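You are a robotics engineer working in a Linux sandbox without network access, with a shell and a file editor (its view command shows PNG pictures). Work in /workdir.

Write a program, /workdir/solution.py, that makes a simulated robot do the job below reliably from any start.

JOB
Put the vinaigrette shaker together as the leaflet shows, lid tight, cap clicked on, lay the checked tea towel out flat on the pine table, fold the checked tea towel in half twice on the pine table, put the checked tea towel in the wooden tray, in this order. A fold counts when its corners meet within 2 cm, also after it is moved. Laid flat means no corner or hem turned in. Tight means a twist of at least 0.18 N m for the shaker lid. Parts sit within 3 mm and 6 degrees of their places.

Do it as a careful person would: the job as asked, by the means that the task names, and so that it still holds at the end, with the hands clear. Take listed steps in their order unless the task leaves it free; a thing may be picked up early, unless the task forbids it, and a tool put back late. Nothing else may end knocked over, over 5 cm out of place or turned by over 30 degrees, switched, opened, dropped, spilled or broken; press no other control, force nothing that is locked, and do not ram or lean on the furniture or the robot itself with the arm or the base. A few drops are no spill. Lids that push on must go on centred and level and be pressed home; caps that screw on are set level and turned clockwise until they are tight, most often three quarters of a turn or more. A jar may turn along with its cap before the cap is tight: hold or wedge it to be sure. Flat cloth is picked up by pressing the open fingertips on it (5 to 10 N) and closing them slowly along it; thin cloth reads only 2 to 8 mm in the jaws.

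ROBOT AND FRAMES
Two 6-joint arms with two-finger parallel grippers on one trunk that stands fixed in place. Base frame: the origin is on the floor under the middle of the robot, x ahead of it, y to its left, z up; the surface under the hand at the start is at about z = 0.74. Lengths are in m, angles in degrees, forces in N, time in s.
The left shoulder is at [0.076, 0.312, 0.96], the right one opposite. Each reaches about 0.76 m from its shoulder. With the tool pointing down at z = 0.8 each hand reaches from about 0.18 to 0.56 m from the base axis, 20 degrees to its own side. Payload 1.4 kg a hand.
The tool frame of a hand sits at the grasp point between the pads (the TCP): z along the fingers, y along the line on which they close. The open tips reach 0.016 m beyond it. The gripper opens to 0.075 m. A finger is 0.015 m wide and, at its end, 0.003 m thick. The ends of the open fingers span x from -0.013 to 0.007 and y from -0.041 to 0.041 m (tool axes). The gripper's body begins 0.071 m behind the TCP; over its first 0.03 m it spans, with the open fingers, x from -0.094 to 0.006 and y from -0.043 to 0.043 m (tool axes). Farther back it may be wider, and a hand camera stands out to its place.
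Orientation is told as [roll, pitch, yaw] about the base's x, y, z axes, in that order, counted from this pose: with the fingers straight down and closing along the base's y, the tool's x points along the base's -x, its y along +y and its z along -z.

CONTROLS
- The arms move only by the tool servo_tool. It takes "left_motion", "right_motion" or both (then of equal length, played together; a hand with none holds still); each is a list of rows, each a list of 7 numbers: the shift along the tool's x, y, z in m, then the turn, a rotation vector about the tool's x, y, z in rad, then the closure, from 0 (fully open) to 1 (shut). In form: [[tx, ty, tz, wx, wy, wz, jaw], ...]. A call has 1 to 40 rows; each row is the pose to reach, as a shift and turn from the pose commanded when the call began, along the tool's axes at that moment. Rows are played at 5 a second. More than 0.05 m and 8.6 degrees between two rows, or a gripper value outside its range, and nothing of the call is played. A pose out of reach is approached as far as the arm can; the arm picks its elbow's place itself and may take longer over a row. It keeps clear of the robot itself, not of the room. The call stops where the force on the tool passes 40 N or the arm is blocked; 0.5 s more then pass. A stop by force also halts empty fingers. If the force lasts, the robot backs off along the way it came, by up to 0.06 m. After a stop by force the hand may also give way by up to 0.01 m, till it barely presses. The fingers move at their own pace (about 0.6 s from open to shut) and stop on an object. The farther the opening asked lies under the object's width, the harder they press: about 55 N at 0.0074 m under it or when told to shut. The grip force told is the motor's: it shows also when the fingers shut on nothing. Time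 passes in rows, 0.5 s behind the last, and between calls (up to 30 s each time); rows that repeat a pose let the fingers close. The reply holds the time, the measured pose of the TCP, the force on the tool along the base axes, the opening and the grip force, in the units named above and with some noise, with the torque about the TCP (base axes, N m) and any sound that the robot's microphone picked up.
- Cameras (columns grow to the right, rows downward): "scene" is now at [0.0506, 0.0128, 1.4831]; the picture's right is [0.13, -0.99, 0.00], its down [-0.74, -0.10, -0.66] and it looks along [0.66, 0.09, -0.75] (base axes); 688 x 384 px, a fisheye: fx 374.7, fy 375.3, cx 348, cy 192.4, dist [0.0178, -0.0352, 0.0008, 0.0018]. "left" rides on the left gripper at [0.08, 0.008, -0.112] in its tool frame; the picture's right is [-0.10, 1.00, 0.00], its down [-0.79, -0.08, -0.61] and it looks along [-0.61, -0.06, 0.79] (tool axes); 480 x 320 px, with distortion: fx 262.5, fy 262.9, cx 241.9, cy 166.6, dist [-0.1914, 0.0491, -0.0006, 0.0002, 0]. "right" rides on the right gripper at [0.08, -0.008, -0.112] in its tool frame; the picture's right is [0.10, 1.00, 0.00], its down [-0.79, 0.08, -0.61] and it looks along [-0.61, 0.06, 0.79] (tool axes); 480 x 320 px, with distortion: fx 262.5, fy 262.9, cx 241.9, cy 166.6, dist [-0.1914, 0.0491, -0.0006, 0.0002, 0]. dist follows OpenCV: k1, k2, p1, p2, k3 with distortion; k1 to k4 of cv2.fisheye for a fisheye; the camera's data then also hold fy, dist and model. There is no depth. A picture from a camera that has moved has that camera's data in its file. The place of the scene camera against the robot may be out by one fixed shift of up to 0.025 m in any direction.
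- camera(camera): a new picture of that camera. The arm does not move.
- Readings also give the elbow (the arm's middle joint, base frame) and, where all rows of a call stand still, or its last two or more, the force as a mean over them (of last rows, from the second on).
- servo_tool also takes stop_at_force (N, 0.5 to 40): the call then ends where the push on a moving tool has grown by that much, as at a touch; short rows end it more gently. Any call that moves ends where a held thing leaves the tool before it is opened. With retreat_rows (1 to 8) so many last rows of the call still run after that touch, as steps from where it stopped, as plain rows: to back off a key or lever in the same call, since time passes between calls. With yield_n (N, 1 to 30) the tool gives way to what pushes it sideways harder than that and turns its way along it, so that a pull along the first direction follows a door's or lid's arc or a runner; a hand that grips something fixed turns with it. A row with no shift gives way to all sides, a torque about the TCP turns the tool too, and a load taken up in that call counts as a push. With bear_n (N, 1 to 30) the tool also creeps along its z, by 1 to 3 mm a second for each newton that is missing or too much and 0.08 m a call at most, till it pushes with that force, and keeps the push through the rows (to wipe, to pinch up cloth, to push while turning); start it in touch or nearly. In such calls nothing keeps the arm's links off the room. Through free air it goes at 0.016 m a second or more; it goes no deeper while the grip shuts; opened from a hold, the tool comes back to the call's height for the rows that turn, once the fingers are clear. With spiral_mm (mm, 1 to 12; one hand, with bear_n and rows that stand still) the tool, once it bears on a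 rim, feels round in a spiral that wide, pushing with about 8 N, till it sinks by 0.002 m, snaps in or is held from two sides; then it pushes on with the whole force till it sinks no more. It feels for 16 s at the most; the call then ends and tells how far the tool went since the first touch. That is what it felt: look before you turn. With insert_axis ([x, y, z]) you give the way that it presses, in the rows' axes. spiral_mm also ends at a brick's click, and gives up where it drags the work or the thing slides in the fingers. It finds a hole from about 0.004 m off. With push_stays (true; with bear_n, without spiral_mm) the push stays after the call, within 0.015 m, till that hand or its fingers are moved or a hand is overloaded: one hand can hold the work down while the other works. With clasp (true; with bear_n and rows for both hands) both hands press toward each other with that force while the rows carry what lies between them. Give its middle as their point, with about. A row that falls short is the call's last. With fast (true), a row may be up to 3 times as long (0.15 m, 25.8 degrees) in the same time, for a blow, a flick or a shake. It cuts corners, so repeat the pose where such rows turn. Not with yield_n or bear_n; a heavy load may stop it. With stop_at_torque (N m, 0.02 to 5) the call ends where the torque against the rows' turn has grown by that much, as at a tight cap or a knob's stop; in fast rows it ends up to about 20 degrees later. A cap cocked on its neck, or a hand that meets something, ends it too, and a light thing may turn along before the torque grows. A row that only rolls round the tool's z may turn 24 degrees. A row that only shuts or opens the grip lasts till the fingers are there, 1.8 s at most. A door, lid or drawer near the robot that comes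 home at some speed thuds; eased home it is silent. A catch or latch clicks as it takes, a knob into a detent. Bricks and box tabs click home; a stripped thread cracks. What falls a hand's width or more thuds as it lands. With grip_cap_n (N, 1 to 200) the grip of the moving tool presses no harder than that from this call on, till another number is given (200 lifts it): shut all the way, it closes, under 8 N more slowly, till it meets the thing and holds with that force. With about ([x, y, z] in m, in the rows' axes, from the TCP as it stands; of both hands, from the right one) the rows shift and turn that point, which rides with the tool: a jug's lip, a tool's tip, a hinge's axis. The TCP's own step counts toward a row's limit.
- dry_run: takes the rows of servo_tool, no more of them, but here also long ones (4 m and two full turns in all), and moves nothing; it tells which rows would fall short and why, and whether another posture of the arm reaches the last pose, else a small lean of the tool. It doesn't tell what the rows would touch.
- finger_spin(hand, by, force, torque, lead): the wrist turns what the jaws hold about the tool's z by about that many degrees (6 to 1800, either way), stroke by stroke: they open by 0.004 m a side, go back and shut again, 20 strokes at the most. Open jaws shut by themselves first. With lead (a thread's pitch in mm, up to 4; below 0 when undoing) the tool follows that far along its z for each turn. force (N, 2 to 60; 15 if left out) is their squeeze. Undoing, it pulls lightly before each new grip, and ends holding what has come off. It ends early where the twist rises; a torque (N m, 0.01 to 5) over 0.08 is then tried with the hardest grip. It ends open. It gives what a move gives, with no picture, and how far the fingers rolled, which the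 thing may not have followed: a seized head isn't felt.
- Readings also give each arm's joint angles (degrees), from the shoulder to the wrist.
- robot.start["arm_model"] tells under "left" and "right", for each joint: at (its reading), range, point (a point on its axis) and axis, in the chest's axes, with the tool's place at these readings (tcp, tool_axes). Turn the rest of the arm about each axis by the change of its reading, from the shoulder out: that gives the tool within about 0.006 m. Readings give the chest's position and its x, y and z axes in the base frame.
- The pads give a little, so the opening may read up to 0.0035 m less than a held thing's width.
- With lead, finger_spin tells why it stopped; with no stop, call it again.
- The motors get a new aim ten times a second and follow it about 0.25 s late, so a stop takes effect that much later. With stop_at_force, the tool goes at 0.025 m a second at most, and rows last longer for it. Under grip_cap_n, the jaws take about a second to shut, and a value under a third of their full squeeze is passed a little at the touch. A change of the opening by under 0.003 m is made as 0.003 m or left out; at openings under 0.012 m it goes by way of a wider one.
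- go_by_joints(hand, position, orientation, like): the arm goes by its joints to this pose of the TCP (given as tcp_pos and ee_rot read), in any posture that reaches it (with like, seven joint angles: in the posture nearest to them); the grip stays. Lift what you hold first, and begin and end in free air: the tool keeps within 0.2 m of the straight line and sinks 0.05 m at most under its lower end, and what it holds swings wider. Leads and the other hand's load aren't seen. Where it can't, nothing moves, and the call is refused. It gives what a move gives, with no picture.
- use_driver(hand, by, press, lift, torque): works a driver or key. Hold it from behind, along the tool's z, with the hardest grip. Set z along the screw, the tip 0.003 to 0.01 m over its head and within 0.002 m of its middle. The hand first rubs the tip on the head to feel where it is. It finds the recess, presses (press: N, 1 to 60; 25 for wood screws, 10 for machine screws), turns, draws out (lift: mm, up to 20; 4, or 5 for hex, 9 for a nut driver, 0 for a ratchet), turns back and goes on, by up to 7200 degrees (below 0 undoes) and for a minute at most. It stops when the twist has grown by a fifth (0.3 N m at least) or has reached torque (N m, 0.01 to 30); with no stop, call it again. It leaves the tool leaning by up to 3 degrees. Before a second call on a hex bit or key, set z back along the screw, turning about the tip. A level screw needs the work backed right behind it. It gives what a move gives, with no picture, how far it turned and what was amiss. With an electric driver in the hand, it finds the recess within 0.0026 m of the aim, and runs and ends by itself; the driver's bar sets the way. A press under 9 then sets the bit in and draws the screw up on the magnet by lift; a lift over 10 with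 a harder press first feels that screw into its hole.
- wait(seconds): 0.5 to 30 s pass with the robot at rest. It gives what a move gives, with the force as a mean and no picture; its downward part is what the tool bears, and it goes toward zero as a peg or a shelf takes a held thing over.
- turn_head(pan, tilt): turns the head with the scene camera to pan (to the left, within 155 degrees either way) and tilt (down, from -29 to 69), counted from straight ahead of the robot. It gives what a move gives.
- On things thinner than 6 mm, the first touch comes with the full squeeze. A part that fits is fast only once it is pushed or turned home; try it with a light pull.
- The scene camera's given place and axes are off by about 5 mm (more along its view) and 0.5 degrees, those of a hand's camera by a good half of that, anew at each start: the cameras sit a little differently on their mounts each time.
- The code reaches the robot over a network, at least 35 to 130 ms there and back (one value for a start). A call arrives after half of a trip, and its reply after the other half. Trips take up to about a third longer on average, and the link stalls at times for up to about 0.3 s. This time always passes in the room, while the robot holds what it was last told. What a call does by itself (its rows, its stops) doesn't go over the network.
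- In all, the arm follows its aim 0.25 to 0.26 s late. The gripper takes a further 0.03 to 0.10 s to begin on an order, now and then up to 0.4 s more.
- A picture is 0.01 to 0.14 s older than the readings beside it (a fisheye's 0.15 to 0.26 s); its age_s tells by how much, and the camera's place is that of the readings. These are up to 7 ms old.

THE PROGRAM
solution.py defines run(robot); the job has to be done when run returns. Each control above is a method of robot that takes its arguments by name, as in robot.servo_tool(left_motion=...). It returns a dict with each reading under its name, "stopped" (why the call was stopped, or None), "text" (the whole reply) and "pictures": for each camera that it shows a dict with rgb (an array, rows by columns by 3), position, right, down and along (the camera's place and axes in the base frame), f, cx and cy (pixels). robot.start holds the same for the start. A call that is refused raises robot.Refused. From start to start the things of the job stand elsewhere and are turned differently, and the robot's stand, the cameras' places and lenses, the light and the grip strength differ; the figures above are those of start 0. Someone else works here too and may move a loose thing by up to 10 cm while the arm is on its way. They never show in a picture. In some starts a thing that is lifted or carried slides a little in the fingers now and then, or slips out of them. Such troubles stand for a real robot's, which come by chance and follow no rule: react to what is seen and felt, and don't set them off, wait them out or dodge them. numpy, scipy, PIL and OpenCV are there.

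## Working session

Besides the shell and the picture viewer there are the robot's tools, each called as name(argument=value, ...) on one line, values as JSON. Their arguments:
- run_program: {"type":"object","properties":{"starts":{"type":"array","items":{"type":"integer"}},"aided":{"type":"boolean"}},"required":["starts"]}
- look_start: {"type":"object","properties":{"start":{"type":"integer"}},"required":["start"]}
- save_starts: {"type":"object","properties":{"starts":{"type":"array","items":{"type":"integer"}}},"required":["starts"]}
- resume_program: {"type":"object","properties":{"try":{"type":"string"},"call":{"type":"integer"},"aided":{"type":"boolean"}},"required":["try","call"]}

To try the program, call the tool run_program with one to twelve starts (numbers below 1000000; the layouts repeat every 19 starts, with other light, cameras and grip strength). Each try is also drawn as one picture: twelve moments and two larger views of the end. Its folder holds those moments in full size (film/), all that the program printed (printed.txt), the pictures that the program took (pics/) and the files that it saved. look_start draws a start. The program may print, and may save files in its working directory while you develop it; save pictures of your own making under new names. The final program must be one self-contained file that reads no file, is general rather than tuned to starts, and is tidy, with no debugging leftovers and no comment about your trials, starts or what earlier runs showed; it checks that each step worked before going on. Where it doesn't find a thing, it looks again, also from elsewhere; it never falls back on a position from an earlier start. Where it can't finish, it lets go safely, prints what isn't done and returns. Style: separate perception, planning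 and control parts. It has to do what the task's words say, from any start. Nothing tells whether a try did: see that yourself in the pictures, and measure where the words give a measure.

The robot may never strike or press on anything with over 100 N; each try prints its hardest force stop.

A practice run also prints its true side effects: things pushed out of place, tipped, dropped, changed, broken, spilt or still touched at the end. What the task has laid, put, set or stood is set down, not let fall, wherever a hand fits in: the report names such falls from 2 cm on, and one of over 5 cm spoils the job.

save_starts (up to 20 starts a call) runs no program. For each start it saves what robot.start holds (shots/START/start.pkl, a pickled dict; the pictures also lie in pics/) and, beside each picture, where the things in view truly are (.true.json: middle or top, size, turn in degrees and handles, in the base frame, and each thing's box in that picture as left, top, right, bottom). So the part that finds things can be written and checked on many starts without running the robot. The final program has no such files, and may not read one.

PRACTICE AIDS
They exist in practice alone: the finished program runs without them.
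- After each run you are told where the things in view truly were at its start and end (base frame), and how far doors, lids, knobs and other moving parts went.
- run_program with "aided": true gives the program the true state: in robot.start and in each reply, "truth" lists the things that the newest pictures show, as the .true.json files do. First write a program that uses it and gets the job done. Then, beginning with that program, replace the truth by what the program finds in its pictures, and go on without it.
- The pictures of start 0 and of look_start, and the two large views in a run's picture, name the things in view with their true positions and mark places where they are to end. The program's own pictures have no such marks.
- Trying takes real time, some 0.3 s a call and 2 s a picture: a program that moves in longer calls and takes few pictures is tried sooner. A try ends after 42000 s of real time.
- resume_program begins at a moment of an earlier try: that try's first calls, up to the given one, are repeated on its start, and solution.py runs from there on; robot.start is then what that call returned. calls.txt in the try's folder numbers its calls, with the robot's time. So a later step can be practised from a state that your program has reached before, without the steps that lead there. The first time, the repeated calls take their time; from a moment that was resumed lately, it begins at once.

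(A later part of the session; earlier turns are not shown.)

```bash
cd /workdir/dev; cat > /tmp/e.py <<'E'
from ed import *
sub('30_planning.py','''    """What a gripper has to keep clear of."""''','''    """What a gripper has to keep clear of. `hard` is the same without the heaped towel."""''')
sub('30_planning.py','''        self.layout = layout
''','''        self.layout, self.hard = layout, Room(layout, parts, False) if heap else self
''')
sub('30_planning.py','''def best(options):''','''def grasp_cost(arm, pose, room, kind):
    """The same for taking a part. As a last resort, the fingers may push the heaped towel aside."""
    cost = awkwardness(arm, pose, room, gap_for(kind))
    return cost if cost < math.inf else 12 + awkwardness(arm, pose, room.hard, gap_for(kind))


def best(options):''')
sub('30_planning.py','    options, gap = [], gap_for(part.kind)\n','    options = []\n')
sub('30_planning.py','(awkwardness(arm, pose, room, gap) + abs(lean) / 8','(grasp_cost(arm, pose, room, part.kind) + abs(lean) / 8')
sub('30_planning.py','(awkwardness(arm, pose, room, gap_for(kind)) + abs(pitch - wanted)','(grasp_cost(arm, pose, room, kind) + abs(pitch - wanted)')
sub('52_shaker.py','''        shift = at_height(seen.middle - part.middle, 0)
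        trace("last look"''','''        shift = at_height(seen.middle - part.middle, 0) * (support > 0.55 * kind.doubt)
        trace("last look"''')
sub('52_shaker.py','(0.55 if part.tilt > 10 else 0.7)','(0.35 if part.fallen else 0.55 if part.tilt > 10 else 0.7)')
sub('52_shaker.py','''                if self.held and holds(self.arm, self.held.kind):
''','''                if self.held:
                    self.rig.grip([self.arm], 0, hold=5)
                if self.held and holds(self.arm, self.held.kind):
''')
cut('32_cloth_planning.py','''    poses = [(lean * side, tips_at(footing''','''def hovering(''','''    for turns in ((0,), (5, -5), (10, -10)):
        poses = [(lean * side, tips_at(footing(room.layout, point), tool_axes(inward + turn + 90 - 90 * side, lean)))
                 for turn, side, lean in itertools.product(turns, (1, -1), range(-42, 43, 3))]
        if choice := best((((lean - pitch) / leeway) ** 2 + 0.5 * awkwardness(arm, pose, room, gap, sink=PRESS_DEPTH), pose)
                          for lean, pose in poses):
            return choice
    return None


''')
E
PYTHONPATH=. python3 /tmp/e.py; cp z1.py z3.py; cat >> z3.py <<'E'
Rig.PATIENCE=1330; _call=Rig.call; OVER=[]
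def call(s,name,**a):
    if s.time>1600 and not OVER: OVER.append(1); raise GaveUp('time')
    return _call(s,name,**a)
Rig.call=call
def low_hem():
    RIG[0].look(); c=C(); c=c[np.argsort(c[:,2])]; return mm(norm(c[0]-c[1])),mm(c[:2,2]-TABLE)
_st=Spreader.stretch
def shake(self,kind,span,trailing):
    arms=self.rig.arms; way,n,A={'x':(0,5,0.07),'X':(0,3,0.075),'y':(90,4,0.06)}[kind]; push=self.pull(2); ends=[]
    for s in (-1,1):
        r=plan_carry(arms,{a:[replace(station_of(a),point=station_of(a).point+heading(self.place.yaw+way)*A*s)] for a in arms}); ends.append({a:a.joints_for(r[a][-1]) for a in arms})
    sh=np.sin(2*np.pi*np.arange(1,n*(3+(n<5))+1)/n)
    self.rig.ROW_SHIFT,self.rig.ROW_TURN=0.145,25
    try:
        with contextlib.suppress(Dropped): self.rig.play({a:[Step(a.goal+(ends[int(s>0)][a]-a.goal)*abs(s),a.gap,push[a]) for s in sh] for a in arms},hold=9,free=False,fast=True)
    finally: del self.rig.ROW_SHIFT,self.rig.ROW_TURN
    self.check_grips()
def stretch(self,station,trailing):
    span=_st(self,station,trailing)
    if trailing:
        self.abreast([(-0.01,0.4)],span,trailing,2,hold=5); out=[low_hem()]
        for kind in RNG.permutation(list('xXy')):
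            if out[-1][0]>478 and len(out)>1: break
            shake(self,kind,span,trailing); out+=[str(kind),low_hem()]
        trace('shake',terse(mm(span),*out)); span=_st(self,station,trailing)
    return span
Spreader.stretch=stretch
_lay=FirstFold.lay
def lay(self,span,drop):
    low, high = lane(self.layout)
    crease, along = vec(0.42, min(low + 0.39, high - 0.06, 0.06), TABLE), heading(self.WAY)
    outward = {arm: heading(self.WAY + 90 * arm.side) for arm in self.rig.arms}
    push = {arm: way * self.PULL for arm, way in outward.items()}
    for k in range(4 if self.rig.time<1080 else 0):
        lean,drift,tilt,run=pick(0,40,70),pick(-0.02,0.02),pick(-0.008,0.008),pick(0.04,0.09)
        stations=laying(drop,run,0.015)
        ways = {arm: [self.grips[arm].station(crease + way * span / 2 + along * ahead + UP * (height+arm.side*tilt*min(height/drop,1)) + vec(drift*np.clip((height-drop+0.09)/0.105,0,1),0,0), bearing(-way), -along * np.interp(height,(0.02,0.1),(40,lean)))
                      for ahead, height in stations] for arm, way in outward.items()}
        self.carry({arm: way[:1] for arm, way in ways.items()}, 0.025, hold=5, push=push)
        leans=[round(lean_of(a.pose)@-along) for a in ways]; self.rig.look(); h=fold_truth(self.WAY-90,True)
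        self.carry({arm: way[1:] for arm, way in ways.items()}, 0.012, push=push)
        self.rig.look(); trace('exp1',lean,*mm((drift,tilt,run)),*leans,fold_truth(self.WAY-90,True),'hang',h)
        self.carry({arm: way[-3:1:-2] for arm, way in ways.items()}, 0.025, hold=0, push=push)
    _lay(self,span,drop)
FirstFold.lay=lay
E
cat > g6.py <<'E'
from fake import *
def setup(run,cp,cls):
    rig=FakeRig(run,cp); layout,parts=rig.extra[:2]; job=cls(rig,layout,parts.values()); sol_dev.PARTS[0]=parts; job.phase=vec(0.01,0.01)
    rig.view=[v for v in rig.L['views'] if v.fisheye and v.call<=rig.L['states'][cp][0]][-1]; sol_dev.TRUTH.update(rig.view.truth); rig.room=job.room; return rig,job
g=vars(sol_dev); exec(open('y0.py').read(),g); exec(open(sys.argv[1]).read(),g)
if __name__=='__main__':
    rig,j=setup('136_start190','FirstFold430',Spreader); set_layers()
    for side in (1,-1): print(j.lay_again(j.survey(),side),rig.rows); park(rig)
    rig,j=setup('136_start204','laid612',FirstFold); Sheet.imbalance=lambda *a:0
    try: j.fold(j.measure(0))
    except Untidy as e: print(e,rig.rows)
    print([l for l in LOG['lines'] if 'exp1' in l or 'shake' in l])
    rig,j=setup('136_start190','SecondFold470',SecondFold); g['find_mouth']=lambda v,guess,y:guess
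    try: j.fold(j.measure(0))
    except Untidy as e: print(e,rig.rows)
    rig,j=setup('136_start190','Stower538',Stower); s=j.measure(0)
    try: j.check_corners(s,'x',np.array([s.corner(-1,-1).tip]))
    except Untidy as e: print(e)
    for r in ('136_start190','136_start192','136_start204','136_start203'):
        rig=FakeRig(r,'fit_cap'); lay=rig.extra[0]; room=Room(lay,[],False); t=lay.tray
        for p,y in ((t.at(-0.12,0.09),t.yaw-45),(vec(0.32,lane(lay)[0]+0.17,TABLE),45)):
            P=plan_look(rig.right,p,y,room); print(r,p,P.p,round(yaw_of(P)),lean_of(P).round(),P.to_base(rig.right.mount.p)-p)
E
python3 g6.py z3.py 2>&1 | cut -c1-700
```

```text
1 226
-1 461
[0] balance left 0 0.004
[0] balance right 0 0.004
[0] checked 0 [[358 354] [500 494]] 9 1 near [-3 491] far [6 474] z [13 7 1 5]
the corners of the first fold do not meet 597
['[0] shake 450 (594 [1 1]) x (594 [1 1])', '[0] shake 450 (594 [1 1]) y (594 [1 1])', '[0] exp1 70 20 -8 40 65 33 near [-60 487] far [-49 472] z [13 7 1 5] hang near [-60 487] far [-49 472] z [13 7 1 5]', '[0] exp1 70 -20 -8 90 82 62 near [-60 487] far [-49 472] z [13 7 1 5] hang near [-60 487] far [-49 472] z [13 7 1 5]', '[0] exp1 0 -20 8 90 68 10 near [-60 487] far [-49 472] z [13 7 1 5] hang near [-60 487] far [-49 472] z [13 7 1 5]', '[0] exp1 0 -20 8 90 47 -12 near [-60 487] far [-49 472] z [13 7 1 5] hang near [-60 487] far [-49 472] z [13 7 1 5]']
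  guard 0.106 5 6 -0.001 [array([ 0.256, -0.149,  0.759])]
  guard 0.105 1 2 -0.007 [array([ 0.251, -0.148,  0.759])]
  guard 0.106 0 4 -0.007 [array([ 0.251, -0.15 ,  0.756])]
  guard 0.1 5 6 -0.005 [array([ 0.266, -0.142,  0.796])]
[0] both? 24 0.004 [1, 1, 3, 4]
  guard 0.101 0 6 -0.007 [array([ 0.251, -0.15 ,  0.756])]
  guard 0.123 0 24 -0.007 [array([0.283, 0.054, 1.   ]), array([ 0.262, -0.174,  0.989])]
[0] over [5 11] [5 -2] [-3 3] drag [1 2] [[4 9] [-351 10] [-350 12]] z [4 1 1 3] max 355
[0] checked 0 [[361 358] [248 250]] 5 -6 [[4 9] [-351 2] [-350 4]] z [4 1 1 3] max 355
the second fold is askew 391
[0] corners [[1 -5] [-9 3] [-16 20] [-9 -8]] 30
x
136_start190 [ 0.222 -0.377  0.74 ] [ 0.236 -0.356  0.818] 45 [-18. -18.   0.] [0.   0.   0.21]
136_start190 [ 0.32  -0.179  0.74 ] [ 0.341 -0.193  0.818] -45 [-18.  18.   0.] [0.   0.   0.21]
136_start192 [ 0.208 -0.256  0.74 ] [ 0.228 -0.239  0.815] 30 [-23. -13.   0.] [0.   0.   0.21]
136_start192 [ 0.32  -0.055  0.74 ] [ 0.342 -0.07   0.815] -45 [-18.  18.   0.] [0.   0.   0.21]
136_start204 [ 0.197 -0.419  0.74 ] [ 0.22  -0.406  0.812] 15 [-25.  -7.   0.] [0.   0.   0.21]
136_start204 [ 0.32 -0.22  0.74] [ 0.343 -0.233  0.812] -45 [-18.  18.   0.] [0.   0.   0.21]
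136_start203 [ 0.189 -0.312  0.74 ] [ 0.217 -0.305  0.813] 0 [-26.   0.   0.] [0.   0.   0.21]
136_start203 [ 0.32  -0.066  0.74 ] [ 0.345 -0.081  0.813] -45 [-18.  18.   0.] [0.   0.   0.21]
```

```bash
cd /workdir/dev && (timeout 500 python3 d5.py 2>&1 | tail -15); python3 build.py z3.py; wc -l ../solution.py; python3 -c "import ast;ast.parse(open('/workdir/solution.py').read())"
```

```text
135_start173 0.68 err [ 1.5 -1.3 -1.8] t91/90 0.1   guard 0.024 5 6 0.013 [array([0.357, 0.22 , 0.899])]
ok 1398 the lid is not to be found;the shaker is not to be found;the bottle with the strainer is not to be found;
135_start175 0.65 err [ 2.4  0.7 -1. ] t92/90 0.2 ok 1456 the shaker is not to be found;the bottle with the strainer is not to be found;
135_start176 0.61 err [ 1.8 -3.6 -1.8] t92/90 0.2 ok 1421 
135_start179 0.6 err [ 0.3 -2.   0.5] t89/90 0.2   guard 0.019 5 6 0.012 [array([0.353, 0.224, 0.905])]
  guard 0.025 0 6 0.011 [array([0.317, 0.164, 0.903])]
ok 1436 
135_start183 0.55 err [ 0.8 -2.5  1.8] t89/90 0.1   guard 0.027 5 6 0.014 [array([0.362, 0.22 , 0.887])]
ok 1463 
135_start188 0.5 err [ 1.3 -1.8  0.1] t88/90 0.1 ok 1462 
3852 ../solution.py
```

run_program(starts=[206,207,208,209,210,211,212,213,214,215,216,217], aided=true)

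```text
start 206: the program ran to its end; ended at 1412 s after 639 calls; force stops 0; side effects: none; picture: runs/137_start206/film.png
truly, at the start (base frame, m): vinaigrette shaker middle [0.387, -0.028, 0.8], turned 142.0 degrees; strainer insert middle [0.367, 0.234, 0.754], turned -14.0 degrees; shaker lid middle [0.485, 0.213, 0.764], turned -16.0 degrees; spout cap middle [0.331, 0.096, 0.755], turned 177.0 degrees; checked tea towel middle [0.419, -0.219, 0.763], its own corners [[0.443, -0.276, 0.741], [0.299, -0.169, 0.741], [0.334, -0.27, 0.749], [0.609, -0.188, 0.742]], 17% lying open; pine table top [0.535, -0.2, 0.74], turned -90.0 degrees; linen tray top [0.335, -0.552, 0.745], turned -80.0 degrees; prep board middle [0.353, 0.152, 0.743], turned -91.0 degrees
truly, at the end (base frame, m): vinaigrette shaker middle [0.405, 0.348, 0.8], turned 117.0 degrees; shaker lid middle [0.405, 0.348, 0.862], turned -74.0 degrees; spout cap middle [0.405, 0.348, 0.878], turned -136.0 degrees; checked tea towel middle [0.421, -0.143, 0.742], its own corners [[0.23, -0.38, 0.748], [0.267, 0.112, 0.753], [0.582, 0.096, 0.741], [0.561, -0.361, 0.76]], 90% lying open; pine table top [0.535, -0.2, 0.74], turned -90.0 degrees; linen tray top [0.335, -0.552, 0.745], turned -80.0 degrees; wooden tray middle [0.335, -0.552, 0.755], turned -80.0 degrees; prep board middle [0.351, 0.157, 0.743], turned -93.0 degrees
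[317] shaker 657 lid[0.405, 0.348, 0.862]t0y-74 cap[0.405, 0.348, 0.878]t0y-136
Stopped, as the towel does not come to lie flat. Not done: lay the towel out flat; fold the towel twice; put the towel in the tray; see that the board is in its place.
real 3439 calls 639

start 207: the program ran to its end; ended at 1401 s after 610 calls; force stops 0; side effects: none; picture: runs/137_start207/film.png
truly, at the start (base frame, m): vinaigrette shaker middle [0.412, 0.078, 0.767], turned -9.0 degrees; strainer insert middle [0.419, 0.279, 0.754], turned 81.0 degrees; shaker lid middle [0.32, 0.309, 0.766], turned -132.0 degrees; spout cap middle [0.344, 0.199, 0.755], turned 171.0 degrees; checked tea towel middle [0.355, -0.07, 0.765], its own corners [[0.375, -0.129, 0.741], [0.243, -0.02, 0.741], [0.276, -0.127, 0.746], [0.555, -0.071, 0.741]], 18% lying open; pine table top [0.535, -0.1, 0.74], turned -90.0 degrees; linen tray top [0.349, -0.45, 0.745], turned -76.0 degrees; prep board middle [0.355, 0.25, 0.743], turned -90.0 degrees; wooden tray middle [0.349, -0.45, 0.755], turned -76.0 degrees
truly, at the end (base frame, m): vinaigrette shaker middle [0.378, 0.452, 0.8], turned -160.0 degrees; shaker lid middle [0.378, 0.452, 0.862], turned -150.0 degrees; spout cap middle [0.378, 0.452, 0.878], turned -149.0 degrees; checked tea towel middle [0.524, -0.012, 0.749], its own corners [[0.49, 0.166, 0.742], [0.521, 0.137, 0.742], [0.415, -0.11, 0.741], [0.442, -0.168, 0.741]], 31% lying open; pine table top [0.535, -0.1, 0.74], turned -90.0 degrees; linen tray top [0.349, -0.45, 0.745], turned -76.0 degrees; wooden tray middle [0.349, -0.45, 0.755], turned -76.0 degrees; prep board middle [0.355, 0.25, 0.743], turned -90.0 degrees
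[279] shaker 553 lid[0.378, 0.452, 0.862]t0y-150 cap[0.378, 0.452, 0.878]t0y-149
[384] flat 780 [1 10 10 1] [493 354 494 354] [610 605] 0.99 0.752
[398] balance left 0 0.0022
[414] balance right 0 0.0019
[448] checked 983 [[362 359] [250 249]] 5 1 near [-3 -1] far [15 -19] z [6 1 2 4]
[483] both? 1 0.0026 [1, 6, 62, 66]
[512] TROUBLE 1121 the towel's far end does not lie down flat ['double_over', 'lay_lower_half']
Stopped, as the towel does not come to lie flat. Not done: lay the towel out flat; fold the towel twice; put the towel in the tray; see that the board is in its place.
real 3759 calls 610

start 208: the program ran to its end; ended at 1534 s after 637 calls; force stops 0; side effects: none; picture: runs/137_start208/film.png
truly, at the start (base frame, m): vinaigrette shaker middle [0.419, 0.075, 0.807], turned 136.0 degrees; strainer insert middle [0.47, 0.217, 0.754], turned -52.0 degrees; shaker lid middle [0.308, 0.17, 0.766], turned 96.0 degrees; spout cap middle [0.291, -0.061, 0.748], turned 94.0 degrees; checked tea towel middle [0.359, -0.156, 0.766], its own corners [[0.372, -0.222, 0.741], [0.252, -0.096, 0.741], [0.272, -0.195, 0.744], [0.553, -0.143, 0.742]], 16% lying open; pine table top [0.535, -0.2, 0.74], turned -90.0 degrees; linen tray top [0.344, -0.559, 0.745], turned -75.0 degrees; prep board middle [0.355, 0.15, 0.743], turned -90.0 degrees
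truly, at the end (base frame, m): vinaigrette shaker middle [0.396, 0.025, 0.768], turned 115.0 degrees; strainer insert middle [0.321, -0.012, 0.747], turned -129.0 degrees; shaker lid middle [0.37, 0.147, 0.766], turned 97.0 degrees; spout cap middle [0.336, -0.054, 0.748], turned 95.0 degrees; checked tea towel middle [0.361, -0.113, 0.751], its own corners [[0.42, 0.143, 0.748], [0.574, -0.295, 0.741], [0.252, -0.39, 0.753], [0.286, 0.036, 0.741]], 71% lying open; pine table top [0.535, -0.2, 0.74], turned -90.0 degrees; linen tray top [0.344, -0.559, 0.745], turned -75.0 degrees; wooden tray middle [0.344, -0.559, 0.755], turned -75.0 degrees; prep board middle [0.355, 0.15, 0.743], turned -90.0 degrees
[92] TROUBLE 196 the strainer is not on the shaker ['press_home', 'inspect']
[126] TROUBLE 278 the strainer is not to be found ['bring', 'upright', 'locate']
[167] TROUBLE 391 the strainer is not to be found ['bring', 'upright', 'locate']
[202] TROUBLE 486 the strainer is not to be found ['bring', 'upright', 'locate']
[205] SHAKER FAILED ", line 3800, in repeated
    if not FAILED: _repeated(rig,step,recover,4)
                   ~~~~~~~~~^^^^^^^^^^^^^^^^^^^^
  File "solution.py", line 3629, in repeated
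    raise GaveUp("a step keeps failing")
<run_path>.GaveUp: a step keeps failing

[206] shaker 505 lid[0.308, 0.17, 0.766]t0y96 cap[0.291, -0.061, 0.748]t0y94
Stopped, as the towel does not come to lie flat. Not done: lay the towel out flat; fold the towel twice; put the towel in the tray; see that the board is in its place.
real 4156 calls 637

start 209: the program ran to its end; ended at 1565 s after 688 calls; force stops 0; side effects: none; picture: runs/137_start209/film.png
truly, at the start (base frame, m): vinaigrette shaker middle [0.379, 0.209, 0.807], turned 16.0 degrees; strainer insert middle [0.478, 0.251, 0.754], turned 120.0 degrees; shaker lid middle [0.338, 0.304, 0.766], turned -9.0 degrees; spout cap middle [0.278, 0.161, 0.753], turned -159.0 degrees; checked tea towel middle [0.366, -0.056, 0.764], its own corners [[0.399, -0.111, 0.741], [0.241, -0.029, 0.741], [0.31, -0.112, 0.751], [0.552, -0.01, 0.741]], 16% lying open; pine table top [0.535, -0.1, 0.74], turned -90.0 degrees; linen tray top [0.347, -0.467, 0.745], turned -91.0 degrees; prep board middle [0.355, 0.25, 0.743], turned -92.0 degrees
truly, at the end (base frame, m): vinaigrette shaker middle [0.38, 0.45, 0.8], turned 79.0 degrees; shaker lid middle [0.38, 0.45, 0.862], turned -39.0 degrees; spout cap middle [0.38, 0.45, 0.878], turned -42.0 degrees; checked tea towel middle [0.44, -0.134, 0.749], its own corners [[0.346, -0.275, 0.744], [0.315, -0.267, 0.743], [0.434, -0.219, 0.746], [0.438, -0.222, 0.754]], 27% lying open; pine table top [0.535, -0.1, 0.74], turned -90.0 degrees; linen tray top [0.347, -0.467, 0.745], turned -91.0 degrees; wooden tray middle [0.347, -0.467, 0.755], turned -91.0 degrees; prep board middle [0.355, 0.25, 0.743], turned -92.0 degrees
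[265] shaker 546 lid[0.38, 0.45, 0.862]t0y-39 cap[0.38, 0.45, 0.878]t0y-42
[552] flat 1185 [1 5 6 4] [497 351 494 354] [609 607] 0.99 0.753
[568] balance left 1 0.0024
[582] balance right 0 0.0022
[596] checked 1287 [[362 360] [249 249]] 6 -8 near [-6 1] far [-4 -6] z [3 1 1 7]
[632] both? -3 0.0024 [1, 3, 62, 75]
[654] over [5 11] [31 -8] [-10 17] drag [-24 15] [[-7 10] [29 -5] [26 2]] z [4 9 25 39] max 46
[661] over [21 8] [25 4] [-11 15] drag [-16 12] [[-5 8] [26 5] [23 12]] z [5 9 27 42] max 45
[668] over [33 11] [29 -1] [-9 11] drag [-16 10] [[-7 5] [25 1] [26 6]] z [5 8 28 44] max 49
[675] over [47 12] [22 5] [-14 13] drag [-10 8] [[-5 3] [24 6] [27 15]] z [7 9 25 43] max 48
[677] TROUBLE 1516 the arm fell short of its way ['double_over', 'lay_lower_half', 'sweep']
[687] checked 1564 [[155 172] [246 244]] 41 -6 near [4 -3] far [32 -5] z [4 3 6 14]
Stopped, as the towel does not come to lie flat. Not done: lay the towel out flat; fold the towel twice; put the towel in the tray; see that the board is in its place.
real 4005 calls 688

start 210: the program ran to its end; ended at 1618 s after 786 calls; force stops 0; side effects: shaker on the floor; shaker strainer on the floor; shaker lid on the floor; picture: runs/137_start210/film.png
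truly, at the start (base frame, m): vinaigrette shaker middle [0.393, 0.081, 0.8], turned 98.0 degrees; strainer insert middle [0.446, 0.343, 0.754], turned -79.0 degrees; shaker lid middle [0.354, 0.296, 0.766], turned 171.0 degrees; spout cap middle [0.211, 0.14, 0.748], turned 157.0 degrees; checked tea towel middle [0.355, -0.118, 0.766], its own corners [[0.364, -0.182, 0.741], [0.237, -0.065, 0.741], [0.257, -0.157, 0.745], [0.544, -0.13, 0.741]], 17% lying open; pine table top [0.535, -0.1, 0.74], turned -90.0 degrees; linen tray top [0.325, -0.437, 0.745], turned -100.0 degrees; prep board middle [0.402, 0.265, 0.743], turned -97.0 degrees; wooden tray middle [0.325, -0.437, 0.755], turned -100.0 degrees
truly, at the end (base frame, m): checked tea towel middle [0.39, 0.011, 0.748], its own corners [[0.266, -0.038, 0.746], [0.267, -0.039, 0.742], [0.32, -0.141, 0.743], [0.324, -0.14, 0.741]], 27% lying open; pine table top [0.535, -0.1, 0.74], turned -90.0 degrees; linen tray top [0.325, -0.437, 0.745], turned -100.0 degrees; wooden tray middle [0.325, -0.437, 0.755], turned -100.0 degrees; prep board middle [0.401, 0.285, 0.743], turned -92.0 degrees; shaker leaflet middle [0.753, -0.152, 0.873], turned -94.0 degrees
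[122] TROUBLE 245 stopped in row 6 (left hand): the held thing left  ['bring', 'carry', 'travel']
[334] TROUBLE 670 stopped in row 6 (left hand): the held thing left  ['bring', 'carry', 'travel']
[397] TROUBLE 793 the cap catches on the rim ['slip_on']
[469] TROUBLE 926 the cap catches on the rim ['slip_on']
[546] TROUBLE 1074 the cap catches on the rim ['slip_on']
[567] SHAKER FAILED ", line 3800, in repeated
    if not FAILED: _repeated(rig,step,recover,4)
                   ~~~~~~~~~^^^^^^^^^^^^^^^^^^^^
  File "solution.py", line 3629, in repeated
    raise GaveUp("a step keeps failing")
<run_path>.GaveUp: a step keeps failing

[568] shaker 1113 lid[0.382, 0.457, 0.862]t0y83 cap[0.365, 0.14, 0.749]t180y8
[673] flat 1342 [7 8 3 8] [492 352 498 353] [612 604] 0.99 0.759
[684] balance left 2 0.0022
[697] balance right 1 0.0021
[711] checked 1427 [[363 364] [249 250]] 5 -7 near [-2 0] far [-9 -4] z [8 1 4 9]
[746] both? -8 0.0029 [1, 8, 64, 68]
[768] over [5 11] [13 13] [-1 1] drag [-5 5] [[-6 -2] [8 9] [8 7]] z [1 3 35 40] max 41
[775] over [9 20] [19 6] [-1 1] drag [-6 6] [[-5 -3] [16 1] [15 -1]] z [1 2 30 35] max 39
[782] over [16 25] [21 5] [-1 1] drag [-8 6] [[-4 -2] [18 1] [19 -2]] z [1 3 30 36] max 40
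Stopped, as time. Not done: fold the towel twice; put the towel in the tray; see that the board is in its place.
real 3247 calls 786

start 211: the program ran to its end; ended at 1569 s after 690 calls; force stops 0; side effects: none; picture: runs/137_start211/film.png
truly, at the start (base frame, m): vinaigrette shaker middle [0.562, 0.237, 0.768], turned 83.0 degrees; strainer insert middle [0.364, 0.342, 0.754], turned 13.0 degrees; shaker lid middle [0.264, 0.346, 0.766], turned -23.0 degrees; spout cap middle [0.333, 0.216, 0.755], turned -74.0 degrees; checked tea towel middle [0.435, -0.066, 0.766], its own corners [[0.465, -0.124, 0.741], [0.314, -0.036, 0.741], [0.35, -0.122, 0.741], [0.614, -0.011, 0.741]], 16% lying open; pine table top [0.535, -0.05, 0.74], turned -90.0 degrees; linen tray top [0.325, -0.364, 0.745], turned -98.0 degrees; prep board middle [0.36, 0.299, 0.743], turned -93.0 degrees; wooden tray middle [0.325, -0.364, 0.755], turned -98.0 degrees
truly, at the end (base frame, m): vinaigrette shaker middle [0.339, 0.502, 0.8], turned 96.0 degrees; shaker lid middle [0.339, 0.502, 0.862], turned -117.0 degrees; spout cap middle [0.339, 0.502, 0.878], turned -24.0 degrees; checked tea towel middle [0.332, -0.378, 0.749], its own corners [[0.232, -0.279, 0.746], [0.227, -0.278, 0.747], [0.224, -0.281, 0.748], [0.225, -0.283, 0.75]], 26% lying open; pine table top [0.535, -0.05, 0.74], turned -90.0 degrees; linen tray top [0.325, -0.364, 0.745], turned -98.0 degrees; wooden tray middle [0.325, -0.364, 0.755], turned -98.0 degrees; prep board middle [0.36, 0.299, 0.743], turned -93.0 degrees
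[280] shaker 567 lid[0.339, 0.502, 0.862]t0y-117 cap[0.339, 0.502, 0.878]t0y-24
[292] TROUBLE 590 the right hand has no hold on the towel ['trail', 'carry', 'check_grips']
[449] flat 956 [3 6 8 1] [489 355 497 351] [609 604] 0.99 0.752
[462] balance left 4 0.0024
[476] balance right 2 0.002
[511] checked 1140 [[362 361] [250 249]] 6 1 near [2 0] far [-2 1] z [5 3 1 3]
[528] TROUBLE not both True
[534] checked 1186 [[364 362] [249 249]] 7 2 near [3 1] far [-2 2] z [5 3 1 3]
[575] both? -13 0.0025 [4, 5, 59, 61]
[596] over [5 11] [23 1] [-1 1] drag [-10 6] [[-8 -3] [13 -1] [18 -1]] z [1 1 26 29] max 38
[603] over [15 13] [21 1] [-2 1] drag [-7 6] [[-9 -1] [10 2] [15 2]] z [1 3 25 29] max 35
[610] over [24 15] [22 1] [-1 1] drag [-8 6] [[-2 -6] [18 -3] [23 -4]] z [1 3 25 29] max 36
[617] over [34 17] [19 2] [-1 1] drag [-6 6] [[-2 -5] [16 -2] [20 -2]] z [1 3 26 30] max 35
[626] checked 1431 [[173 176] [252 254]] 11 -3 [[-2 -6] [13 -8] [11 -6]] z [2 3 4 5] max 15
[630] corners [[-6 -4] [-7 -3] [5 -6] [-5 -3] [-6 -2]] 13
[673] shut 0.0041 [[-1 -5] [13 -7] [11 -6]] z [2 2 4 5] max 15
[681] checked 1550 [[186 184] [252 252]] 8 -96 [[0 -5] [3 -8] [5 -7]] z [6 7 8 10] max 9
[681] in tray 2
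[685] corners [[57 -37] [2 -7] [52 -8]] 63
[685] TROUBLE 1562 the corners have parted on the way into the tray ['check_corners', 'judge']
Stopped, as the towel does not come to lie flat. Not done: lay the towel out flat; fold the towel twice; put the towel in the tray; see that the board is in its place.
real 4012 calls 690

start 212: the program ran to its end; ended at 1577 s after 711 calls; force stops 0; side effects: none; picture: runs/137_start212/film.png
truly, at the start (base frame, m): vinaigrette shaker middle [0.383, 0.075, 0.8], turned 28.0 degrees; strainer insert middle [0.372, 0.317, 0.754], turned -95.0 degrees; shaker lid middle [0.294, 0.274, 0.766], turned 91.0 degrees; spout cap middle [0.286, 0.131, 0.748], turned -99.0 degrees; checked tea towel middle [0.397, -0.12, 0.766], its own corners [[0.423, -0.182, 0.741], [0.279, -0.088, 0.741], [0.319, -0.183, 0.746], [0.595, -0.111, 0.741]], 15% lying open; pine table top [0.535, -0.1, 0.74], turned -90.0 degrees; linen tray top [0.35, -0.468, 0.745], turned -90.0 degrees; prep board middle [0.355, 0.25, 0.743], turned -90.0 degrees; wooden tray middle [0.35, -0.468, 0.755], turned -90.0 degrees
truly, at the end (base frame, m): vinaigrette shaker middle [0.38, 0.451, 0.8], turned 114.0 degrees; shaker lid middle [0.38, 0.451, 0.862], turned 115.0 degrees; spout cap middle [0.38, 0.451, 0.878], turned -14.0 degrees; checked tea towel middle [0.419, -0.06, 0.742], its own corners [[0.57, -0.291, 0.76], [0.555, 0.178, 0.769], [0.229, 0.172, 0.744], [0.283, -0.317, 0.75]], 88% lying open; pine table top [0.535, -0.1, 0.74], turned -90.0 degrees; linen tray top [0.349, -0.474, 0.745], turned -89.0 degrees; wooden tray middle [0.349, -0.474, 0.755], turned -89.0 degrees; prep board middle [0.354, 0.256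, 0.743], turned -94.0 degrees
[253] shaker 516 lid[0.38, 0.451, 0.862]t0y115 cap[0.38, 0.451, 0.878]t0y-14
Stopped, as the towel does not come to lie flat. Not done: lay the towel out flat; fold the towel twice; put the towel in the tray; see that the board is in its place.
real 3846 calls 711

start 213: the program ran to its end; ended at 1476 s after 672 calls; force stops 0; side effects: none; picture: runs/137_start213/film.png
truly, at the start (base frame, m): vinaigrette shaker middle [0.57, 0.222, 0.767], turned 89.0 degrees; strainer insert middle [0.386, 0.317, 0.754], turned -179.0 degrees; shaker lid middle [0.357, 0.236, 0.766], turned 172.0 degrees; spout cap middle [0.298, 0.166, 0.755], turned 30.0 degrees; checked tea towel middle [0.369, -0.174, 0.766], its own corners [[0.394, -0.236, 0.741], [0.241, -0.13, 0.741], [0.279, -0.227, 0.749], [0.556, -0.156, 0.741]], 17% lying open; pine table top [0.535, -0.1, 0.74], turned -90.0 degrees; linen tray top [0.345, -0.468, 0.745], turned -90.0 degrees; prep board middle [0.355, 0.25, 0.743], turned -90.0 degrees; wooden tray middle [0.345, -0.468, 0.755], turned -90.0 degrees
truly, at the end (base frame, m): vinaigrette shaker middle [0.377, 0.449, 0.8], turned -149.0 degrees; shaker lid middle [0.377, 0.449, 0.862], turned 161.0 degrees; spout cap middle [0.377, 0.449, 0.878], turned 115.0 degrees; checked tea towel middle [0.351, -0.477, 0.749], its own corners [[0.236, -0.386, 0.746], [0.233, -0.385, 0.747], [0.245, -0.384, 0.751], [0.241, -0.387, 0.752]], 26% lying open; pine table top [0.535, -0.1, 0.74], turned -90.0 degrees; linen tray top [0.345, -0.468, 0.745], turned -90.0 degrees; wooden tray middle [0.345, -0.468, 0.755], turned -90.0 degrees; prep board middle [0.355, 0.25, 0.743], turned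 -90.0 degrees
[286] shaker 575 lid[0.377, 0.449, 0.862]t0y161 cap[0.377, 0.449, 0.878]t0y115
[455] flat 950 [1 2 1 1] [494 353 497 355] [613 606] 0.99 0.749
[468] balance left 8 0.0022
[488] balance left 1 0.002
[501] balance right 1 0.0022
[535] checked 1173 [[370 368] [249 248]] 16 5 near [12 -13] far [6 0] z [1 5 5 1]
[575] both? 9 0.0026 [1, 4, 52, 67]
[596] over [5 11] [3 15] [-1 2] drag [5 -1] [[1 2] [8 19] [21 16]] z [1 3 17 34] max 42
[603] over [2 21] [10 5] [-1 0] drag [1 2] [[-1 -2] [13 8] [26 4]] z [1 3 17 35] max 43
[612] checked 1350 [[181 178] [251 251]] 5 2 [[-2 -2] [4 9] [13 5]] z [1 2 7 7] max 17
[616] corners [[-6 -1] [-7 0] [-6 0] [0 -23] [-1 -23]] 25
It may be that the corners of the second fold do not meet.
[659] shut 0.0043 [[-3 -2] [3 10] [12 6]] z [1 2 7 7] max 18
[667] checked 1464 [[194 190] [254 260]] 10 -93 [[-1 -3] [-2 9] [1 5]] z [6 7 11 12] max 13
[667] in tray 3
[671] corners [[6 -4] [5 -2] [7 5]] 9
real 3514 calls 672

start 214: the program ran to its end; ended at 1440 s after 647 calls; force stops 0; side effects: none; picture: runs/137_start214/film.png
truly, at the start (base frame, m): vinaigrette shaker middle [0.567, 0.199, 0.767], turned 81.0 degrees; strainer insert middle [0.406, 0.342, 0.754], turned -126.0 degrees; shaker lid middle [0.308, 0.396, 0.764], turned -136.0 degrees; spout cap middle [0.326, 0.236, 0.755], turned -21.0 degrees; checked tea towel middle [0.373, -0.029, 0.764], its own corners [[0.402, -0.084, 0.741], [0.246, 0.004, 0.741], [0.295, -0.092, 0.743], [0.57, -0.007, 0.741]], 16% lying open; pine table top [0.535, -0.05, 0.74], turned -90.0 degrees; linen tray top [0.336, -0.437, 0.745], turned -99.0 degrees; prep board middle [0.36, 0.296, 0.743], turned -94.0 degrees
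truly, at the end (base frame, m): vinaigrette shaker middle [0.338, 0.505, 0.8], turned 101.0 degrees; shaker lid middle [0.338, 0.505, 0.862], turned 62.0 degrees; spout cap middle [0.338, 0.505, 0.878], turned 31.0 degrees; checked tea towel middle [0.389, -0.055, 0.742], its own corners [[0.566, 0.191, 0.747], [0.546, -0.297, 0.757], [0.205, -0.297, 0.745], [0.258, 0.161, 0.741]], 93% lying open; pine table top [0.535, -0.05, 0.74], turned -90.0 degrees; linen tray top [0.336, -0.437, 0.745], turned -99.0 degrees; wooden tray middle [0.336, -0.437, 0.755], turned -99.0 degrees; prep board middle [0.36, 0.296, 0.743], turned -94.0 degrees
[88] TROUBLE 197 stopped in row 7 (left hand): the held thing left  ['base', 'upright', 'pick']
[255] TROUBLE 538 stopped in row 7 (left hand): the held thing left  ['straight', 'follow', 'play']
[300] TROUBLE 636 stopped in row 6 (left hand): the held thing left  ['straight', 'follow', 'play']
[413] shaker 869 lid[0.338, 0.505, 0.862]t0y62 cap[0.338, 0.505, 0.878]t0y31
[506] TROUBLE 1096 the left hand has no hold on the towel ['show', 'stretch', 'stretch']
Stopped, as the towel does not come to lie flat. Not done: lay the towel out flat; fold the towel twice; put the towel in the tray; see that the board is in its place.
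real 2788 calls 647

start 215: the program ran to its end; ended at 1499 s after 659 calls; force stops 0; side effects: none; picture: runs/137_start215/film.png
truly, at the start (base frame, m): vinaigrette shaker middle [0.508, 0.12, 0.767], turned 39.0 degrees; strainer insert middle [0.455, 0.32, 0.754], turned -33.0 degrees; shaker lid middle [0.29, 0.324, 0.766], turned -97.0 degrees; spout cap middle [0.221, 0.067, 0.748], turned 73.0 degrees; checked tea towel middle [0.35, -0.117, 0.767], its own corners [[0.371, -0.176, 0.741], [0.233, -0.066, 0.741], [0.272, -0.164, 0.75], [0.537, -0.089, 0.741]], 16% lying open; pine table top [0.535, -0.1, 0.74], turned -90.0 degrees; linen tray top [0.353, -0.488, 0.745], turned -108.0 degrees; prep board middle [0.346, 0.282, 0.743], turned -97.0 degrees; wooden tray middle [0.353, -0.488, 0.755], turned -108.0 degrees
truly, at the end (base frame, m): vinaigrette shaker middle [0.378, 0.453, 0.8], turned 179.0 degrees; shaker lid middle [0.378, 0.453, 0.862], turned -166.0 degrees; spout cap middle [0.378, 0.453, 0.878], turned 157.0 degrees; checked tea towel middle [0.392, -0.05, 0.742], its own corners [[0.563, 0.195, 0.741], [0.553, -0.3, 0.741], [0.209, -0.292, 0.741], [0.267, 0.192, 0.761]], 94% lying open; pine table top [0.535, -0.1, 0.74], turned -90.0 degrees; linen tray top [0.353, -0.488, 0.745], turned -108.0 degrees; wooden tray middle [0.353, -0.488, 0.755], turned -108.0 degrees; prep board middle [0.346, 0.282, 0.743], turned -97.0 degrees
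[290] shaker 602 lid[0.378, 0.453, 0.862]t0y-166 cap[0.378, 0.453, 0.878]t0y157
Stopped, as the towel does not come to lie flat. Not done: lay the towel out flat; fold the towel twice; put the towel in the tray; see that the board is in its place.
real 3798 calls 659

start 216: the program ran to its end; ended at 1363 s after 611 calls; force stops 0; side effects: none; picture: runs/137_start216/film.png
truly, at the start (base frame, m): vinaigrette shaker middle [0.412, 0.199, 0.807], turned 68.0 degrees; strainer insert middle [0.397, 0.331, 0.754], turned -109.0 degrees; shaker lid middle [0.308, 0.271, 0.766], turned 86.0 degrees; spout cap middle [0.28, 0.192, 0.753], turned -58.0 degrees; checked tea towel middle [0.34, -0.112, 0.767], its own corners [[0.363, -0.172, 0.741], [0.219, -0.064, 0.741], [0.258, -0.163, 0.745], [0.501, -0.062, 0.741]], 16% lying open; pine table top [0.535, -0.1, 0.74], turned -90.0 degrees; linen tray top [0.331, -0.417, 0.745], turned -102.0 degrees; prep board middle [0.312, 0.282, 0.743], turned -100.0 degrees; wooden tray middle [0.331, -0.417, 0.755], turned -102.0 degrees
truly, at the end (base frame, m): vinaigrette shaker middle [0.382, 0.455, 0.8], turned 129.0 degrees; shaker lid middle [0.382, 0.455, 0.862], turned 89.0 degrees; spout cap middle [0.382, 0.455, 0.878], turned 56.0 degrees; checked tea towel middle [0.335, -0.419, 0.75], its own corners [[0.241, -0.3, 0.748], [0.248, -0.297, 0.751], [0.249, -0.311, 0.752], [0.246, -0.315, 0.756]], 26% lying open; pine table top [0.535, -0.1, 0.74], turned -90.0 degrees; linen tray top [0.331, -0.417, 0.745], turned -102.0 degrees; wooden tray middle [0.331, -0.417, 0.755], turned -102.0 degrees; prep board middle [0.311, 0.292, 0.743], turned -102.0 degrees
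[244] shaker 488 lid[0.382, 0.455, 0.862]t0y89 cap[0.382, 0.455, 0.878]t0y56
[421] flat 905 [2 2 18 1] [491 351 485 354] [611 593] 0.98 0.758
[435] balance left -1 0.0021
[450] balance right -4 0.0021
[484] checked 1090 [[364 361] [249 250]] 7 -6 near [3 -4] far [5 -6] z [3 1 1 5]
[521] both? 7 0.0028 [1, 4, 46, 58]
[541] over [5 11] [8 -3] [-11 10] drag [1 5] [[-8 7] [5 10] [11 9]] z [1 3 6 21] max 26
[550] checked 1232 [[199 196] [249 255]] 11 -3 [[-8 7] [4 10] [8 8]] z [2 3 7 14] max 19
It may be that the second fold is askew.
[554] corners [[-1 0] [-11 8] [4 8] [-1 2] [-12 12]] 16
[598] shut 0.0038 [[-10 7] [4 11] [7 10]] z [2 3 7 12] max 19
[606] checked 1352 [[200 178] [250 261]] 19 -107 [[-5 6] [8 11] [13 9]] z [8 11 12 16] max 19
It may be that the folds have come apart on the way into the tray.
[606] in tray 1
[610] corners [[7 -1] [-1 6] [17 10]] 19
real 3471 calls 611

start 217: the program ran to its end; ended at 1451 s after 610 calls; force stops 0; side effects: none; picture: runs/137_start217/film.png
truly, at the start (base frame, m): vinaigrette shaker middle [0.536, 0.106, 0.767], turned 39.0 degrees; strainer insert middle [0.457, 0.277, 0.754], turned -48.0 degrees; shaker lid middle [0.321, 0.347, 0.765], turned 180.0 degrees; spout cap middle [0.251, 0.076, 0.748], turned 106.0 degrees; checked tea towel middle [0.361, -0.098, 0.768], its own corners [[0.382, -0.158, 0.741], [0.245, -0.047, 0.741], [0.283, -0.144, 0.752], [0.552, -0.066, 0.741]], 16% lying open; pine table top [0.535, -0.1, 0.74], turned -90.0 degrees; linen tray top [0.34, -0.494, 0.745], turned -97.0 degrees; prep board middle [0.362, 0.258, 0.743], turned -88.0 degrees
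truly, at the end (base frame, m): vinaigrette shaker middle [0.381, 0.452, 0.8], turned -134.0 degrees; shaker lid middle [0.381, 0.452, 0.862], turned 71.0 degrees; spout cap middle [0.381, 0.452, 0.878], turned -149.0 degrees; checked tea towel middle [0.461, -0.004, 0.744], its own corners [[0.377, -0.122, 0.741], [0.379, -0.136, 0.741], [0.348, -0.091, 0.741], [0.356, -0.09, 0.754]], 28% lying open; pine table top [0.535, -0.1, 0.74], turned -90.0 degrees; linen tray top [0.34, -0.494, 0.745], turned -97.0 degrees; wooden tray middle [0.34, -0.494, 0.755], turned -97.0 degrees; prep board middle [0.362, 0.258, 0.743], turned -88.0 degrees
[282] shaker 578 lid[0.381, 0.452, 0.862]t0y71 cap[0.381, 0.452, 0.878]t0y-149
[434] TROUBLE 932 a pose is out of the right arm's reach ['pat', 'relax', 'follow']
[439] flat 943 [1 1 9 8] [494 353 489 350] [613 596] 0.99 0.749
[453] balance left 1 0.0023
[468] balance right 0 0.0021
[502] checked 1136 [[363 361] [249 252]] 5 -2 near [11 7] far [1 0] z [6 5 1 11]
[537] both? 6 0.0025 [5, 6, 49, 58]
[557] over [5 11] [17 18] [-1 1] drag [-6 2] [[-1 -12] [10 3] [17 10]] z [2 1 21 28] max 39
[564] over [11 21] [16 16] [-1 1] drag [-5 5] [[2 -12] [16 0] [21 8]] z [2 1 20 27] max 38
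[571] over [16 31] [10 12] [-8 15] drag [1 11] [[6 -14] [8 1] [13 8]] z [1 1 22 29] max 37
[578] over [18 39] [3 17] [-1 1] drag [7 5] [[6 -16] [7 -3] [12 5]] z [1 1 22 30] max 36
[585] over [14 49] [5 17] [-1 1] drag [7 6] [[5 -16] [7 -3] [11 5]] z [1 1 22 31] max 37
[592] over [12 59] [-3 11] [-1 1] drag [14 7] [[4 -16] [-1 -9] [2 -2]] z [1 1 21 30] max 32
[601] checked 1433 [[187 189] [262 270]] 28 -10 [[4 -13] [-34 26] [-26 28]] z [1 1 1 14] max 55
It may be that the second fold is askew.
[605] corners [[2 -13] [-37 27] [-31 26] [6 -25] [5 -24]] 68
[605] TROUBLE 1444 the corners of the second fold do not meet ['check_corners', 'judge']
Stopped, as the towel does not come to lie flat. Not done: lay the towel out flat; fold the towel twice; put the towel in the tray; see that the board is in its place.
real 3835 calls 610
```

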